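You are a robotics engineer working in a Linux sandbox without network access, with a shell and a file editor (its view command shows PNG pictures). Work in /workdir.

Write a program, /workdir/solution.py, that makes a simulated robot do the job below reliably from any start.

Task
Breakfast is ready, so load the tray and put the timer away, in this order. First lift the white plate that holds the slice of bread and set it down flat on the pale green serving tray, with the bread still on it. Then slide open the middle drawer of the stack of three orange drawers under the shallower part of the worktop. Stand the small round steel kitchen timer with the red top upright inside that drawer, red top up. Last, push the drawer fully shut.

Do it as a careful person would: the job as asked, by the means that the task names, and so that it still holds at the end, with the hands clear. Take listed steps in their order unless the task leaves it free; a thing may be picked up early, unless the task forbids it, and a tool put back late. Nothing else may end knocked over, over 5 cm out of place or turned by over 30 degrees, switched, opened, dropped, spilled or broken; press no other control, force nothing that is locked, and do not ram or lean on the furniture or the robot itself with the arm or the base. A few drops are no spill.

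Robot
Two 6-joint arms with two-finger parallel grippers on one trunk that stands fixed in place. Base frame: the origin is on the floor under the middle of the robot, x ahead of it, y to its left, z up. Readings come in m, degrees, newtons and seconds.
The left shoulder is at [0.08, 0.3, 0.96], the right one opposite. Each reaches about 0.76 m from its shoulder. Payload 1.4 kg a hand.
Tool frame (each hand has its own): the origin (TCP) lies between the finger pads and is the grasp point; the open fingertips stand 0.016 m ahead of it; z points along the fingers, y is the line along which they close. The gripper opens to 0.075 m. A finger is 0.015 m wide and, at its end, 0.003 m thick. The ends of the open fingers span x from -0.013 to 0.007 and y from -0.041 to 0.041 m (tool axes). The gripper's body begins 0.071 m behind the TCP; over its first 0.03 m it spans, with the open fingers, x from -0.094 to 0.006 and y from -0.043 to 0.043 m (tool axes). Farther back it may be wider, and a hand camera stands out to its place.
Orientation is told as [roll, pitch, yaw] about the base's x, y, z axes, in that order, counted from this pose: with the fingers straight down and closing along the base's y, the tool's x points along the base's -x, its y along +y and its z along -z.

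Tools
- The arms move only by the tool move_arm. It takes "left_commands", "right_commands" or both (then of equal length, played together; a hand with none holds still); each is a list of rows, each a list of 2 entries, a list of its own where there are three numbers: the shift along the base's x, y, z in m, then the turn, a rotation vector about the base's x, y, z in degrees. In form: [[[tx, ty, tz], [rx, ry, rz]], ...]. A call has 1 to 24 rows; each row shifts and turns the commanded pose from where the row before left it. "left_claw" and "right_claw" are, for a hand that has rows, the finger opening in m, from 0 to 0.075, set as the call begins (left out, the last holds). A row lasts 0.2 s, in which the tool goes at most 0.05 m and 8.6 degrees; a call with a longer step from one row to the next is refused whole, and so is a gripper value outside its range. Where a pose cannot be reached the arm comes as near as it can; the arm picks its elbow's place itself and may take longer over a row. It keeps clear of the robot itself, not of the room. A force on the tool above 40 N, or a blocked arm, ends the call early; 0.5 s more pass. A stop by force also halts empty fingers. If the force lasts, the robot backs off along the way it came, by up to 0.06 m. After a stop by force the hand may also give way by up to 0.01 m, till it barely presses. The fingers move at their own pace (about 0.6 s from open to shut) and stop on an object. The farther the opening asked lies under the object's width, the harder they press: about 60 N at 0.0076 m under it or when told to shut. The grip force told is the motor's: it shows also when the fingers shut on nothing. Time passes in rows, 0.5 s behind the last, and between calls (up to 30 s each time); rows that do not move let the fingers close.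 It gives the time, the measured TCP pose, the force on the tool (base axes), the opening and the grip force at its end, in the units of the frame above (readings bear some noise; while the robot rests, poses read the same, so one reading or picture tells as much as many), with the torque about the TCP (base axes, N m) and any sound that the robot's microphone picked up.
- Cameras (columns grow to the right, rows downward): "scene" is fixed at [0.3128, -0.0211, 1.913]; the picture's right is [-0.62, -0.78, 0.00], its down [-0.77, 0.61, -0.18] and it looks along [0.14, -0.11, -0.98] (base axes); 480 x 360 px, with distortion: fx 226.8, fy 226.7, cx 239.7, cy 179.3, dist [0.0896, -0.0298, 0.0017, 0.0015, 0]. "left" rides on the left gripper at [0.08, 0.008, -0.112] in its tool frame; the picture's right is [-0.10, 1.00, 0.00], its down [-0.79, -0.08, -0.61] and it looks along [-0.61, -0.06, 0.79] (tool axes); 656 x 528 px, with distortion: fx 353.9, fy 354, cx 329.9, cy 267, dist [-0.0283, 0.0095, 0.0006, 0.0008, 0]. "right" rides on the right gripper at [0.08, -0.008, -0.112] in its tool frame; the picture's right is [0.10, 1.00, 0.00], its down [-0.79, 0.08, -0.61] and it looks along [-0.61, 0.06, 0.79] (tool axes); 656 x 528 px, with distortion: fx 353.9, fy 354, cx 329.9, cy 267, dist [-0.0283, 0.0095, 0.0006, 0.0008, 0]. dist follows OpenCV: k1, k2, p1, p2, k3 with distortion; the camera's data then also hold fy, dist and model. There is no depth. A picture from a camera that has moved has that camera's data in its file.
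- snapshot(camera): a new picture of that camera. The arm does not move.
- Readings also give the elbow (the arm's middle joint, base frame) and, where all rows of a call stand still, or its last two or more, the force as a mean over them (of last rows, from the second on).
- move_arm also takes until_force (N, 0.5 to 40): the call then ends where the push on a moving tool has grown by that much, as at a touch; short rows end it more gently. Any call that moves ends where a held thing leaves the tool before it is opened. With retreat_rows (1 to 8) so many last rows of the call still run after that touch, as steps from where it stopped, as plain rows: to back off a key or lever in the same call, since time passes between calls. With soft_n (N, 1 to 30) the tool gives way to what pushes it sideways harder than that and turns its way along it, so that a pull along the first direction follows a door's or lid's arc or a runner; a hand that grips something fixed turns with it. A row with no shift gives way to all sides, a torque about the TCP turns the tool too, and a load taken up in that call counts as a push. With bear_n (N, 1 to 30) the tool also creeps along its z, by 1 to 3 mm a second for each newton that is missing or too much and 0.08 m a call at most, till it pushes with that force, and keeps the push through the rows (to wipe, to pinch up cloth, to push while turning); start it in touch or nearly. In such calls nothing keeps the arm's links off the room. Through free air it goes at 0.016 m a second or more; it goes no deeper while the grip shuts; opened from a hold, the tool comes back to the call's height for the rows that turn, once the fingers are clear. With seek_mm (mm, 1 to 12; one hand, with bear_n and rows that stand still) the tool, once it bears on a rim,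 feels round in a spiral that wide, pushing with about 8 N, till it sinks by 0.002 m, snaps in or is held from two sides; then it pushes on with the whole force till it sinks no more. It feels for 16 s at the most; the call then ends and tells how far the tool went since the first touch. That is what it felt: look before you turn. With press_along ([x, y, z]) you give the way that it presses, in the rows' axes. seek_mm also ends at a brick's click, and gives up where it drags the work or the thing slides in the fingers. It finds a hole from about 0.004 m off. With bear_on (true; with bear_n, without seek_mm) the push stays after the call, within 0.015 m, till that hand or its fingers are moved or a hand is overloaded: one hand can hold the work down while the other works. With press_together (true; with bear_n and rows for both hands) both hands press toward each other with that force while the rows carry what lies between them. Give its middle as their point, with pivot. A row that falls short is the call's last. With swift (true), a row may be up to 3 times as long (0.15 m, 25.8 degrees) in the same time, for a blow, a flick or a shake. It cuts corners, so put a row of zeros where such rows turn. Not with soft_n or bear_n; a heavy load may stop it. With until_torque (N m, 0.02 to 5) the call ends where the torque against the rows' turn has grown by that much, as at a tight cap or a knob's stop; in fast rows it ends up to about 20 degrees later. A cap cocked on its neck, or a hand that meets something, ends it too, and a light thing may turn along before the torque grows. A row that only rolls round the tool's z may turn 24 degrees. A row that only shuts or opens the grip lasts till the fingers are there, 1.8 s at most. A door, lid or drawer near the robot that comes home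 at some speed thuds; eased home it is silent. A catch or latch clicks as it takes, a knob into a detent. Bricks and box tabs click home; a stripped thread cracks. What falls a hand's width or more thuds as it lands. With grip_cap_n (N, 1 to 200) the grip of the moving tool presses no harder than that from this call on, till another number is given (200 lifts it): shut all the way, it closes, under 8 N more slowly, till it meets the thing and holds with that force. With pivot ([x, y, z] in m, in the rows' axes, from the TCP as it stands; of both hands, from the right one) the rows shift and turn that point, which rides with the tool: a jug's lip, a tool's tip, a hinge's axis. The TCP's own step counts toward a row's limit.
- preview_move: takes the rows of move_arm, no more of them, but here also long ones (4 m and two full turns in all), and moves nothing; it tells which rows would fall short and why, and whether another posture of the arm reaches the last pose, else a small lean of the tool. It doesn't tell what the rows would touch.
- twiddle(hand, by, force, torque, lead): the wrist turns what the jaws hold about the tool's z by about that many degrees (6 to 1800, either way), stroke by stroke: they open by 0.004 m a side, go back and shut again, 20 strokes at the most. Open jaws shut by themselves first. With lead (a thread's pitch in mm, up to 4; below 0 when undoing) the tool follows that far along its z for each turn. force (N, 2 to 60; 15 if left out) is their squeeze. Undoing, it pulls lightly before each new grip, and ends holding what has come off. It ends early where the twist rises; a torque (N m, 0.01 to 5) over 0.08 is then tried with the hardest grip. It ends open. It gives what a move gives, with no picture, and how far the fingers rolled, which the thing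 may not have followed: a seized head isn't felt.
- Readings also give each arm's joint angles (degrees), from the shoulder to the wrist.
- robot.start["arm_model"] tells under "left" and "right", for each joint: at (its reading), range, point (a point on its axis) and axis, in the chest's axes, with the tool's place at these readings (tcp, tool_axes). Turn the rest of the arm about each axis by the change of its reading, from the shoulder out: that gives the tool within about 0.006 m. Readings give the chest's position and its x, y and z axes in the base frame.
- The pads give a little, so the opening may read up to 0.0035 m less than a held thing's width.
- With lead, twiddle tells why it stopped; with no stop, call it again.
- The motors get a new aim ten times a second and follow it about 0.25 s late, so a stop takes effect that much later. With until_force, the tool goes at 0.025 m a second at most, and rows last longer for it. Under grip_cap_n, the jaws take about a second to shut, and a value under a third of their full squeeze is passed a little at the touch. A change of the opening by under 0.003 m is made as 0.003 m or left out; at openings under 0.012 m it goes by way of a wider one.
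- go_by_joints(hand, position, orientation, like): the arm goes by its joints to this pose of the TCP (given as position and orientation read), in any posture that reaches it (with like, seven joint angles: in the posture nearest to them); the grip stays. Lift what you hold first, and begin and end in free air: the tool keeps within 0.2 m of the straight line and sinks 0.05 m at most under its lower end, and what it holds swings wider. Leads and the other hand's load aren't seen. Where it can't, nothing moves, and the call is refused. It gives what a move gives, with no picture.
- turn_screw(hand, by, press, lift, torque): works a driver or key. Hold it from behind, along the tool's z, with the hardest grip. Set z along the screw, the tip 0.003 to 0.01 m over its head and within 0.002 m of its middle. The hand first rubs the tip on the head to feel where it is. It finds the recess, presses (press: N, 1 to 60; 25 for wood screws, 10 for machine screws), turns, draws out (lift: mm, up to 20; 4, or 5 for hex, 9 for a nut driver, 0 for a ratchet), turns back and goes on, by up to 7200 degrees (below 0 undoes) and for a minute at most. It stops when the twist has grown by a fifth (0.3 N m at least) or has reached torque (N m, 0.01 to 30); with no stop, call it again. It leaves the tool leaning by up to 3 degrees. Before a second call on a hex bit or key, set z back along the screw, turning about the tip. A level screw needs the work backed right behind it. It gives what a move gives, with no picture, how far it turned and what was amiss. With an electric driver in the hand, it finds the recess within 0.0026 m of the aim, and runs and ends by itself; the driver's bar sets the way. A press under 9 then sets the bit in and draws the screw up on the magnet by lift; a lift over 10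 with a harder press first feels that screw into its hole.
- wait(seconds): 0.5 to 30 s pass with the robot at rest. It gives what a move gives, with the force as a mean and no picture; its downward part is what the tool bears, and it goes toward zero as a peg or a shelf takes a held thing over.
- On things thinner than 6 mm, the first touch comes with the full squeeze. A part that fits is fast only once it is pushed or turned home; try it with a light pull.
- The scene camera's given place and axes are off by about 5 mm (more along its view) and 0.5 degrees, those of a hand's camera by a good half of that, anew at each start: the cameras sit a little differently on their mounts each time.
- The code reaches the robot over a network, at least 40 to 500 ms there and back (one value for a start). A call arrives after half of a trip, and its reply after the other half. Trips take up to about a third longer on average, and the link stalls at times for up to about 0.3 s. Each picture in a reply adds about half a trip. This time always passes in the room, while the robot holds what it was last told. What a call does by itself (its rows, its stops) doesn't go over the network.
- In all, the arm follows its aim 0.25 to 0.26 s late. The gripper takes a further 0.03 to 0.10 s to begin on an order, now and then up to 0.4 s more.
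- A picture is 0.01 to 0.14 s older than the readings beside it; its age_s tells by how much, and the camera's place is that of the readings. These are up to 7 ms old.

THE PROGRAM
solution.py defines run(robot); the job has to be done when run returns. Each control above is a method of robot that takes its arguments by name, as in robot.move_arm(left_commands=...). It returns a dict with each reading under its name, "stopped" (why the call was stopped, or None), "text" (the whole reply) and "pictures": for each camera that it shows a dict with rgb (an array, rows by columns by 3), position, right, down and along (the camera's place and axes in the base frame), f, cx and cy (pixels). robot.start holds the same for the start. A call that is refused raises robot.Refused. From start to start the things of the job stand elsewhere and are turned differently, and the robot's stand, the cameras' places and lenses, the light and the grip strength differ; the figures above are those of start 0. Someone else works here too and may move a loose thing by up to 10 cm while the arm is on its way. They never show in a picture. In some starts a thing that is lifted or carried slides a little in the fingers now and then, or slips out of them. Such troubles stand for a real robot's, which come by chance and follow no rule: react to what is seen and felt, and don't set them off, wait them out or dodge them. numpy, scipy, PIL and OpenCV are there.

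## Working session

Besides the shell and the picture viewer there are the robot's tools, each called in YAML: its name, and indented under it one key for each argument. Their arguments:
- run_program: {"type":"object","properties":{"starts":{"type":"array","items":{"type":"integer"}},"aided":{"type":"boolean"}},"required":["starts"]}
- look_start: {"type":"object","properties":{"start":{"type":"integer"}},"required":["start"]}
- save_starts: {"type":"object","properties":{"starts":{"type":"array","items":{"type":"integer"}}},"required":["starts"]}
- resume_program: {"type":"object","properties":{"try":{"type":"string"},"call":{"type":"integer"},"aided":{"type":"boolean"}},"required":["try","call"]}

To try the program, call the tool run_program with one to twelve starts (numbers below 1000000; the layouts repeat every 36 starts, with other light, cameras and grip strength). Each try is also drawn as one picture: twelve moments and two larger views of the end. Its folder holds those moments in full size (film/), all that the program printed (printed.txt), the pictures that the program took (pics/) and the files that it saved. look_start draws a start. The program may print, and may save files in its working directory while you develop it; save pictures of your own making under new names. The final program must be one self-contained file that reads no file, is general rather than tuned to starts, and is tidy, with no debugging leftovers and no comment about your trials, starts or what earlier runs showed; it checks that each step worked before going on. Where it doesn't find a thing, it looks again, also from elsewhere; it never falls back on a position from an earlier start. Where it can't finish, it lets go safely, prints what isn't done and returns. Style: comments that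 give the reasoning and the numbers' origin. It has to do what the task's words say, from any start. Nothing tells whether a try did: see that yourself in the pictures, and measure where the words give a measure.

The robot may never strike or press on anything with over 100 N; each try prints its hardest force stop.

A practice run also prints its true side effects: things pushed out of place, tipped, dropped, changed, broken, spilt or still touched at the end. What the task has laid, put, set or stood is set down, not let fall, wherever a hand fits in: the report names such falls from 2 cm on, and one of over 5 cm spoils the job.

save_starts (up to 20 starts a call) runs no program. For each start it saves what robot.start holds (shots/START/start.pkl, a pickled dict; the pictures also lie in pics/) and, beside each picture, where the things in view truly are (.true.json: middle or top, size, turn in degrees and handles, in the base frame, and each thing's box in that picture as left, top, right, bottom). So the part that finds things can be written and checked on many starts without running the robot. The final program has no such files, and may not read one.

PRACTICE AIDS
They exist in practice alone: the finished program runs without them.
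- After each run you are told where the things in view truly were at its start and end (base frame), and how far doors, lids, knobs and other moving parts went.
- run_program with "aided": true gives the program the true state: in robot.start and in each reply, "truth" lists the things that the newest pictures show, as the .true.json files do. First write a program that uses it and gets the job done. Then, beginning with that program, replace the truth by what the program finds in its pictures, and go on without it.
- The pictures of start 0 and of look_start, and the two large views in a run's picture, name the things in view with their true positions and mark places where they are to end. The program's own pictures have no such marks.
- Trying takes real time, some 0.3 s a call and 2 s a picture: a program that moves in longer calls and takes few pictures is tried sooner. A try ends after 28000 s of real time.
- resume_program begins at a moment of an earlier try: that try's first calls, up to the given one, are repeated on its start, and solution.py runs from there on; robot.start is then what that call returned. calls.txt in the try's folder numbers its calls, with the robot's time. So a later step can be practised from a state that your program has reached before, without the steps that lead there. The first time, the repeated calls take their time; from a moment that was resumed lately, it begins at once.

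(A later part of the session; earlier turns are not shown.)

View /workdir/pics/m0.png

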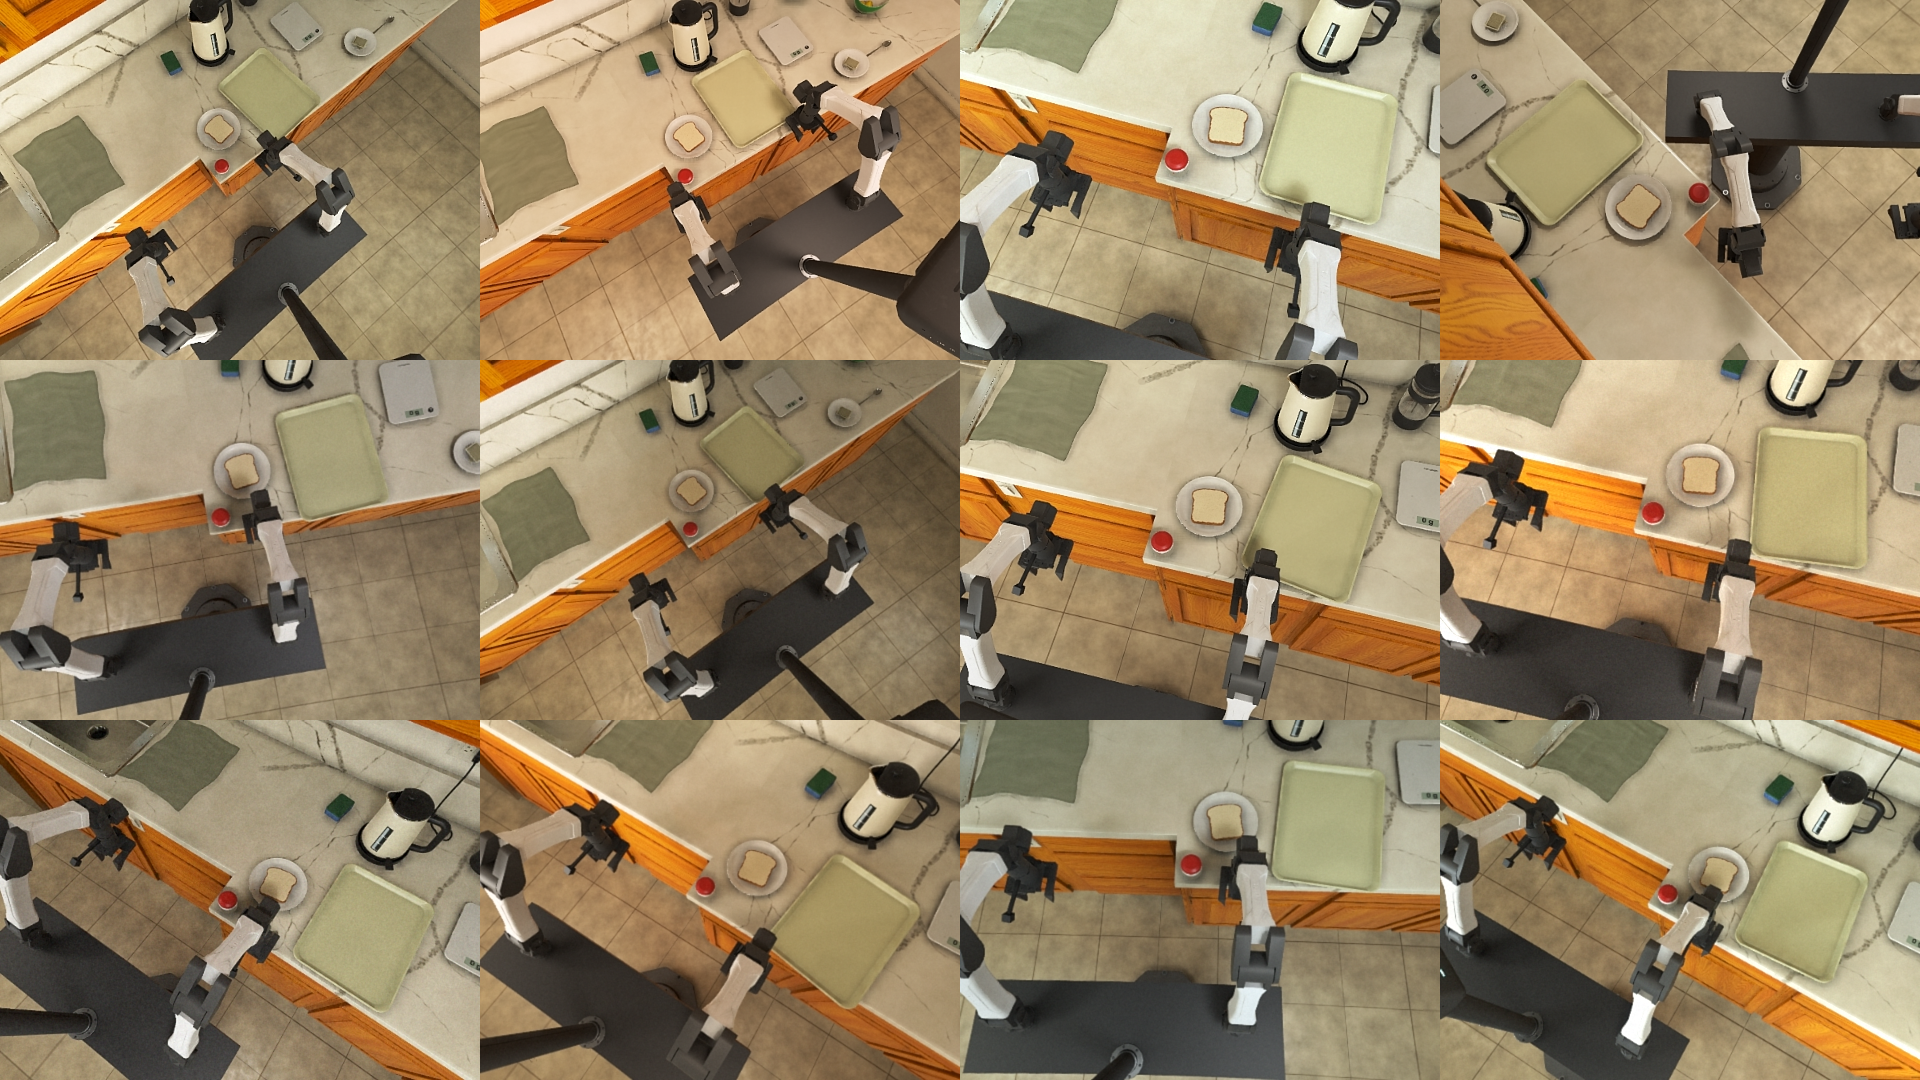

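View /workdir/pics/m1.png

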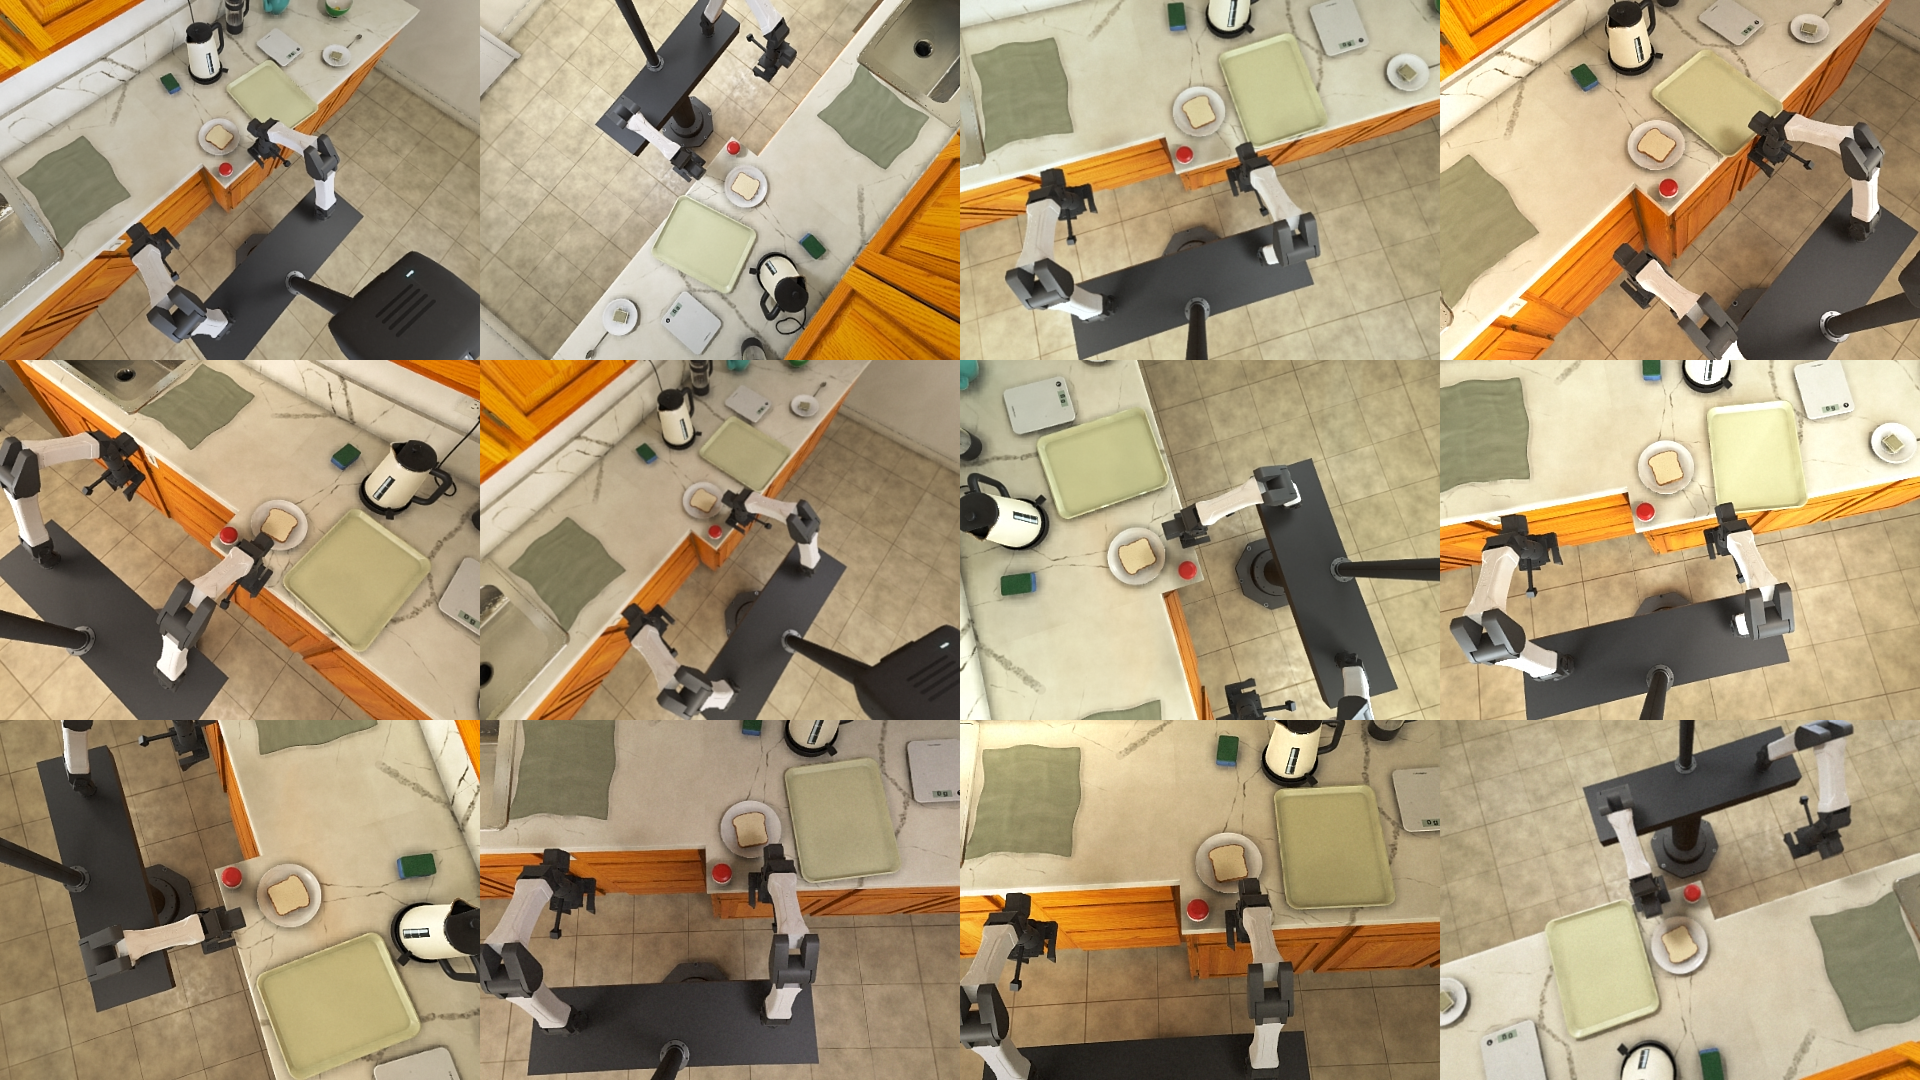

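View /workdir/pics/m2.png

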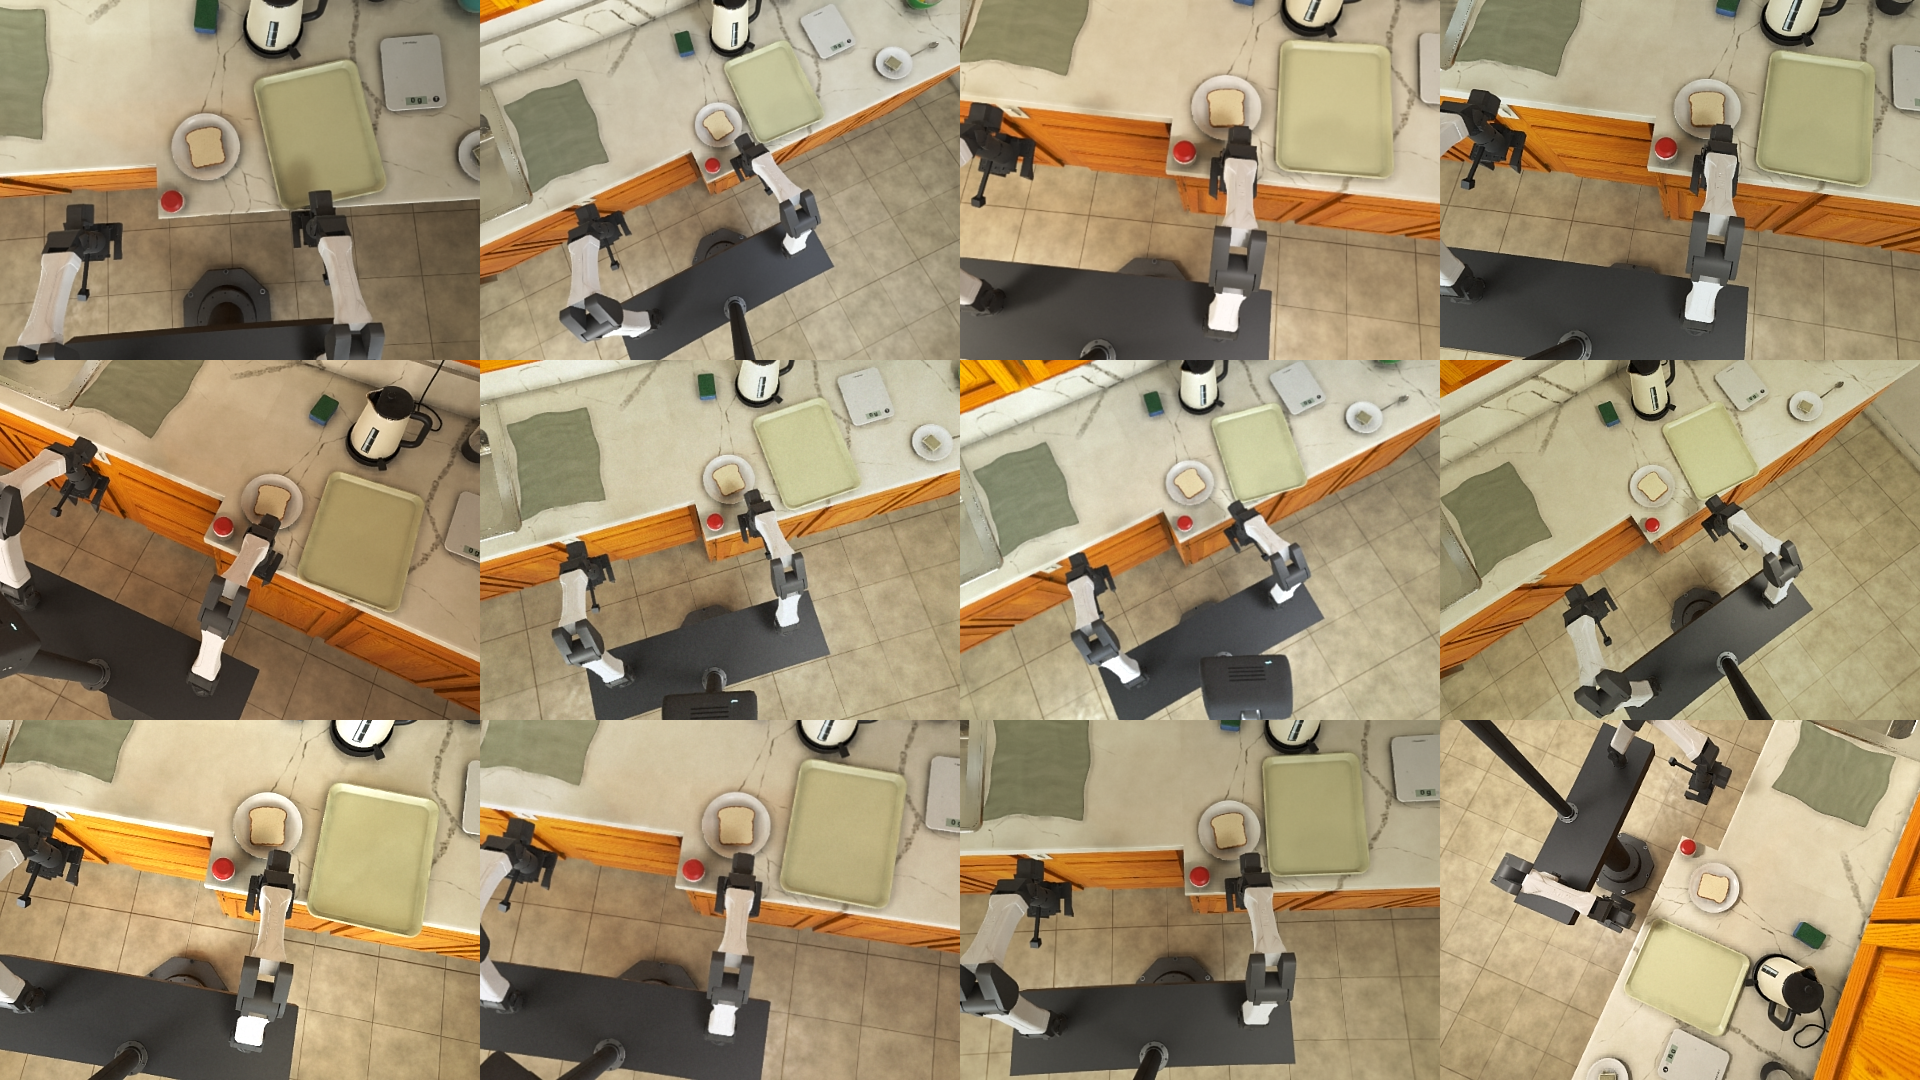

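```bash
cd /workdir; python3 -c "
from PIL import Image
im=Image.new('RGB',(656*3,528*2))
for j,i in enumerate([1,2,3,4,20,24]):
    im.paste(Image.open(f'shots/{i}/pics/000_left.png').rotate(180),(656*(j%3),528*(j//3)))
im.save(f'pics/l0.png')
"
```

```text
(no output)
```

View /workdir/pics/l0.png

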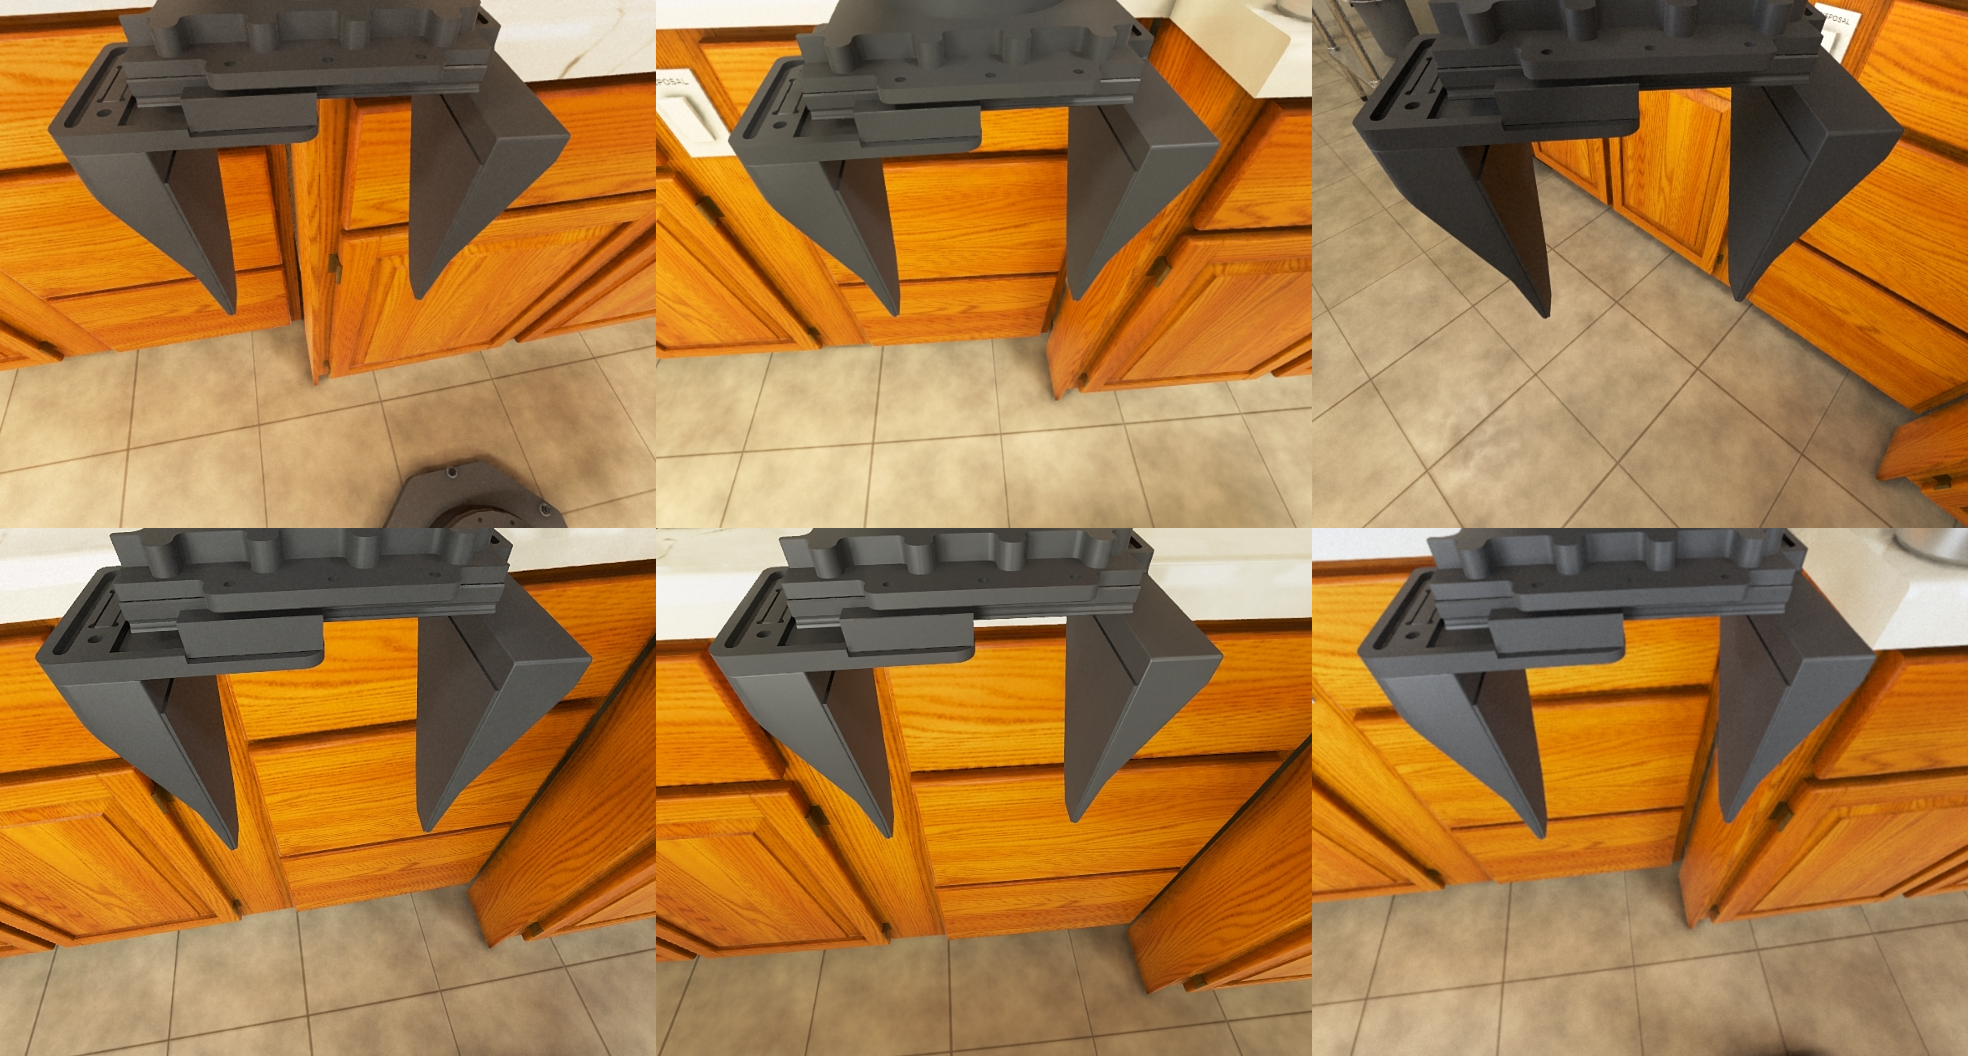

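```bash
cd /workdir; cat > solution.py <<'E'
import numpy as np, json
from scipy.spatial.transform import Rotation as Rot
R0=np.diag([-1.,1,-1])
def rpy(o): return Rot.from_euler('xyz',o,degrees=True).as_matrix()@R0
class B:
    def __init__(s,robot):
        s.r=robot; s.last=robot.start
        s.cmd={h:s.pose(h) for h in('left','right')}
    def pose(s,h): return np.array(s.last[h+'_position']),rpy(s.last[h+'_orientation'])
    def go(s,h,p,o=None,step=0.04,**k):
        p0,Ra=s.cmd[h]; Rb=Ra if o is None else rpy(o); p=np.array(p,float)
        rv=Rot.from_matrix(Rb@Ra.T).as_rotvec(degrees=True)
        n=int(max(1,np.ceil(np.linalg.norm(p-p0)/step),np.ceil(np.linalg.norm(rv)/8)))
        rows=[[list((p-p0)/n),list(rv/n)]]*n
        for i in range(0,n,24):
            s.last=s.r.move_arm(**{h+'_commands':rows[i:i+24]},**k)
        s.cmd[h]=(p,Rb)
        print('GO',h,p,o); print(s.last['text']); print(list(s.last['pictures']), list(s.last))
def run(robot):
    b=B(robot)
    b.go('left',[0.45,0.2,0.70],[0,-45,0])
    b.go('left',[0.60,0.2,0.66],[0,-45,0])
    b.go('left',[0.60,0.2,0.66],[0,-45,45])
    b.go('left',[0.60,0.33,0.66],[0,-30,-60])
    r=robot.snapshot(camera='left'); print(r['text'], list(r))
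    b.go('right',[0.39,-0.3,1.05],[0,0,0])
    b.go('right',[0.55,-0.21,1.05],[0,-20,0])
    b.go('right',[0.52,-0.21,1.0],[0,-50,0])
    b.go('right',[0.50,-0.21,1.05],[0,-20,0])
    b.go('right',[0.50,-0.11,1.03],[0,-20,0])
    print(robot.preview_move(right_commands=[[[0.5,0,0],[0,0,0]]]))
E
```

```text
(no output)
```

run_program:
  starts: [0]
  aided: true

```text
start 0: the program ran to its end; ended at 16 s after 11 calls; force stops 0; side effects: cutlery drawer is still touched; picture: runs/004_start0/film.png
truly, at the start (base frame, m): side plate middle [0.7, -0.21, 0.924], turned -90.0 degrees; serving tray top [0.69, -0.5, 0.917], turned 6.0 degrees; linen drawer middle [0.863, 0.192, 0.535], slid to 0.0 (shut 0.0, open 0.4); kitchen timer middle [0.545, -0.11, 0.931], turned -90.0 degrees; dial middle [0.545, -0.11, 0.962], turned to 0.0 degrees (shut 0.0, open 355.0); slice of bread middle [0.699, -0.21, 0.927]; utensil drawer middle [0.707, -0.333, 0.767], slid to 0.0 (shut 0.0, open 0.4); disposal switch middle [0.68, 0.483, 0.77], turned to -7.0 degrees (shut -7.0, open 7.0); serving tray middle [0.69, -0.5, 0.923], turned 5.0 degrees
truly, at the end (base frame, m): side plate middle [0.7, -0.21, 0.924], turned -90.0 degrees; serving tray top [0.69, -0.5, 0.917], turned 6.0 degrees; linen drawer middle [0.863, 0.192, 0.535], slid to 0.0 (shut 0.0, open 0.4); kitchen timer middle [0.542, -0.178, 0.931], turned -87.0 degrees; dial middle [0.542, -0.178, 0.962], turned to 0.1 degrees (shut 0.0, open 355.0); disposal switch middle [0.68, 0.483, 0.77], turned to -7.0 degrees (shut -7.0, open 7.0); slice of bread middle [0.699, -0.21, 0.927]; cutlery drawer middle [0.866, 0.192, 0.767], slid to -0.0 (shut 0.0, open 0.4); utensil drawer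 middle [0.707, -0.333, 0.767], slid to 0.0 (shut 0.0, open 0.4); serving tray middle [0.69, -0.5, 0.923], turned 5.0 degrees
truly, parts that move: linen drawer slides from 0 (shut) to 400 (open) mm: 0 at the start, 0 to 0 on the way, 0 at the end; dial turns from 0 (shut) to 355 (open) degrees: 0 at the start, 0 to 0.1 on the way, 0.1 at the end; utensil drawer slides from 0 (shut) to 400 (open) mm: 0 at the start, 0 to 0 on the way, 0 at the end; disposal switch turns from -7 (shut) to 7 (open) degrees: -7 at the start, -7 to -7 on the way, -7 at the end; cutlery drawer slides from 0 (shut) to 400 (open) mm: 0 at the start, 0 to 0 on the way, -0 at the end
xes: [[1.0, 0.0, 0.0001], [0.0, 1.0, 0.0], [-0.0001, 0.0, 1.0]]
[] ['stopped', 'text', 't', 'left_position', 'left_orientation', 'left_wrist_force', 'left_torque', 'left_width', 'left_grasp_force', 'left_joint angles', 'left_elbow', 'right_position', 'right_orientation', 'right_wrist_force', 'right_torque', 'right_width', 'right_grasp_force', 'right_joint angles', 'right_elbow', "right joints allow a turn about the tool's z of", 'chest position', 'chest axes', 'truth', 'pictures']
{'stopped': None, 'text': 'right hand would fall short: row 1 (row 1: joint 4 at its end (1 is at the shoulder); short by 0.461 m and 0.0 degrees; no clear posture reaches the last pose from here)', 'right hand would fall short': 'row 1 (row 1: joint 4 at its end (1 is at the shoulder); short by 0.461 m and 0.0 degrees; no clear posture reaches the last pose from here)', 'truth': [{'name': 'side plate', 'centre': [0.7, -0.21, 0.924], 'size': [0.2, 0.197, 0.02], 'yaw': -90.0, 'tilt': 0, 'foot_top_z': [0.914, 0.934]}, {'name': 'serving tray', 'top': [0.69, -0.5, 0.917], 'size': [0.36, 0.27], 'yaw': 6.0}, {'name': 'linen drawer', 'centre': [0.863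, 0.192, 0.535], 'handles': [[0.678, 0.192, 0.692]], 'moves': 'slides', 'axis': [-1.0, 0.0, 0.0], 'now': 0.0, 'shut_open': [0.0, 0.4]}, {'name': 'kitchen timer', 'centre': [0.542, -0.165, 0.931], 'size': [0.062, 0.062, 0.034], 'yaw': -87.0, 'tilt': 0, 'foot_top_z': [0.914, 0.948]}, {'name': 'dial', 'centre': [0.542, -0.165, 0.962], 'moves': 'turns', 'axis': [0.0, 0.0, -1.0], 'pivot': [0.542, -0.165, 0.953], 'now': 0.1, 'shut_open': [0.0, 355.0]}, {'name': 'disposal switch', 'centre': [0.68, 0.483, 0.77], 'handles': [[0.674, 0.483, 0.787]], 'moves': 'turns', 'axis': [0.0, 1.0, 0.0], 'pivot': [0.682, 0.483, 0.77], 'now': -7.0, 'shut_open': [-7.0, 7.0]}, {'name': 'slice of bread', 'centre': [0.699, -0.21, 0.927], 'corners': [[0.751, -0.254, 0.924], [0.741, -0.157, 0.927], [0.64, -0.175, 0.931], [0.655, -0.263, 0.923]], 'top_z': 0.933}, {'name': 'cutlery drawer', 'centre': [0.866, 0.192, 0.767], 'handles': [[0.678, 0.192, 0.856]], 'moves': 'slides', 'axis': [-1.0, 0.0, 0.0], 'now': -0.0, 'shut_open': [0.0, 0.4]}, {'name': 'utensil drawer', 'centre': [0.707, -0.333, 0.767], 'handles': [[0.52, -0.333, 0.856]], 'moves': 'slides', 'axis': [-1.0, 0.0, 0.0], 'now': 0.0, 'shut_open': [0.0, 0.4]}, {'name': 'serving tray', 'centre': [0.69, -0.5, 0.923], 'size': [0.405, 0.312, 0.019], 'yaw': 5.0, 'tilt': 0, 'foot_top_z': [0.914, 0.933]}], 'pictures': {}}
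```

```bash
cd /workdir/runs/004_start0; ls -R . | head -50; cat calls.txt; grep -v "^chest\|^\[\]" printed.txt | cut -c1-250 | head -120
```

```text
.:
calls.txt
film
film.png
pics
printed.txt
solution.py

./film:
00_0s.png
01_0s.png
02_5s.png
03_5s.png
04_5s.png
05_10s.png
06_10s.png
07_16s.png
08_16s.png
09_16s.png
10_16s.png
11_16s.png

./pics:
000_left.json
000_left.png
000_right.json
000_right.png
000_scene.json
000_scene.png
006_left.json
006_left.png
1 1.9 s move_arm
2 3.4 s move_arm
3 5.2 s move_arm
4 8.7 s move_arm
5 8.8 s snapshot
6 10.4 s move_arm
7 12.0 s move_arm
8 13.4 s move_arm
9 14.9 s move_arm
10 16.2 s move_arm
11 16.4 s preview_move
GO left [0.45 0.2  0.7 ] [0, -45, 0]
t: 1.9
left_position: [0.4525, 0.1983, 0.7035]
left_orientation: [-0.9, -45.4, 0.2]
left_wrist_force: [-0.3, 0.7, 4.2]
left_torque: [-0.01, 0.11, 0.0]
left_width: 0.075
left_grasp_force: 0.0
left_joint angles: [18.1, 44.4, 0.0, 134.5, -43.1, 102.1, 13.0]
left_elbow: [0.2551, 0.2359, 1.149]
right_position: [0.3951, -0.3035, 0.8859]
right_orientation: [-0.4, 0.4, 0.0]
right_wrist_force: [0.7, 0.3, 1.0]
right_torque: [-0.01, 0.0, -0.01]
right_width: 0.075
right_grasp_force: 0.0
right_joint angles: [-0.3, 26.7, 0.0, 93.2, 60.5, 90.4, -0.3]
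right_elbow: [0.1979, -0.301, 1.1962]
left joints allow a turn about the tool's z of: [130.0, -100.0]
GO left [0.6  0.2  0.66] [0, -45, 0]
t: 3.4
left_position: [0.6014, 0.1976, 0.6651]
left_orientation: [-0.4, -45.8, 0.4]
left_wrist_force: [-6.7, 1.4, 4.4]
left_torque: [-0.03, -0.11, 0.06]
left_width: 0.075
left_grasp_force: 0.1
left_joint angles: [12.7, 66.0, 0.0, 91.1, -22.2, 98.8, 9.1]
left_elbow: [0.3149, 0.2429, 1.067]
right_position: [0.3951, -0.3035, 0.8859]
right_orientation: [-0.4, 0.4, 0.0]
right_wrist_force: [-0.2, -0.1, 0.1]
right_torque: [0.0, 0.03, 0.01]
right_width: 0.075
right_grasp_force: 0.0
right_joint angles: [-0.3, 26.7, 0.0, 93.2, 60.5, 90.4, -0.3]
right_elbow: [0.1979, -0.301, 1.1962]
left joints allow a turn about the tool's z of: [130.0, -110.0]
GO left [0.6  0.2  0.66] [0, -45, 45]
t: 5.2
left_position: [0.6021, 0.1995, 0.6649]
left_orientation: [-0.6, -45.0, 45.2]
left_wrist_force: [-6.3, 3.5, 2.4]
left_torque: [-0.07, -0.05, -0.03]
left_width: 0.075
left_grasp_force: 0.1
left_joint angles: [18.5, 74.1, 0.0, 66.6, 14.8, 129.0, 54.7]
left_elbow: [0.3199, 0.213, 1.0321]
right_position: [0.3951, -0.3034, 0.8859]
right_orientation: [-0.4, 0.4, 0.0]
right_wrist_force: [-1.3, -1.1, 0.4]
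right_torque: [0.01, 0.01, 0.01]
right_width: 0.075
right_grasp_force: 0.1
right_joint angles: [-0.3, 26.7, 0.0, 93.2, 60.5, 90.4, -0.3]
right_elbow: [0.1979, -0.301, 1.1962]
left joints allow a turn about the tool's z of: [180.0, -60.0]
GO left [0.6  0.33 0.66] [0, -30, -60]
t: 8.7
left_position: [0.5894, 0.3326, 0.6636]
left_orientation: [-2.8, -29.0, -58.1]
left_wrist_force: [-15.8, -0.8, 5.3]
left_torque: [-0.08, -0.67, 0.02]
left_width: 0.0747
left_grasp_force: 0.1
left_joint angles: [-8.0, 78.7, 0.0, 50.6, 40.9, 62.4, -64.4]
left_elbow: [0.3361, 0.339, 1.0121]
right_position: [0.3952, -0.3034, 0.8859]
right_orientation: [-0.4, 0.4, 0.0]
right_wrist_force: [-0.3, 0.3, -0.3]
right_torque: [-0.02, 0.0, 0.02]
right_width: 0.075
right_grasp_force: 0.1
right_joint angles: [-0.3, 26.7, 0.0, 93.2, 60.5, 90.4, -0.3]
right_elbow: [0.1979, -0.301, 1.1962]
left joints allow a turn about the tool's z of: [50.0, -40.0]
taken ['stopped', 'text', 'taken', 'truth', 'pictures']
GO right [ 0.39 -0.3   1.05] [0, 0, 0]
t: 10.4
left_position: [0.5895, 0.3326, 0.6639]
left_orientation: [-2.8, -29.0, -58.1]
left_wrist_force: [-7.2, 0.1, 3.9]
left_torque: [-0.11, -0.62, 0.05]
left_width: 0.0747
left_grasp_force: 0.0
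left_joint angles: [-8.0, 78.6, 0.0, 50.7, 40.8, 62.4, -64.4]
left_elbow: [0.3361, 0.339, 1.0121]
right_position: [0.3893, -0.3033, 1.007]
right_orientation: [-0.4, 1.0, 0.0]
right_wrist_force: [-3.9, 0.3, -4.6]
right_torque: [0.0, -0.05, -0.03]
right_width: 0.075
right_grasp_force: 0.0
right_joint angles: [-0.3, 24.5, 0.0, 68.8, 87.8, 90.4, -0.3]
right_elbow: [0.1891, -0.301, 1.2]
right hand out of reach, approached as far as the arm can: row 4 (row 4: joint 4 at its end (1 is at the shoulder); short by 0.005 m and 0.0 degrees)
right joints allow a turn about the tool's z of: [120.0, -120.0]
GO right [ 0.55 -0.21  1.05] [0, -20, 0]
t: 12.0
left_position: [0.5894, 0.3326, 0.6638]
left_orientation: [-2.8, -29.0, -58.1]
left_wrist_force: [-9.4, -0.7, 4.3]
left_torque: [0.02, -0.4, 0.06]
left_width: 0.0747
left_grasp_force: 0.1
left_joint angles: [-8.0, 78.6, 0.0, 50.6, 40.9, 62.4, -64.4]
left_elbow: [0.3361, 0.339, 1.0121]
right_position: [0.5237, -0.2241, 1.0076]
right_orientation: [0.2, -16.3, 0.3]
right_wrist_force: [1.2, 0.2, 1.5]
right_torque: [0.01, 0.09, 0.1]
right_width: 0.075
right_grasp_force: 0.0
right_joint angles: [9.3, 51.5, 0.0, 22.3, 90.1, 92.4, 8.7]
right_elbow: [0.2829, -0.2631, 1.125]
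right hand out of reach, approached as far as the arm can: row 5 (row 5: joint 4 at its end (1 is at the shoulder); short by 0.027 m and 2.0 degrees)
right joints allow a turn about the tool's z of: [110.0, -130.0]
GO right [ 0.52 -0.21  1.  ] [0, -50, 0]
t: 13.4
left_position: [0.5894, 0.3325, 0.6637]
```

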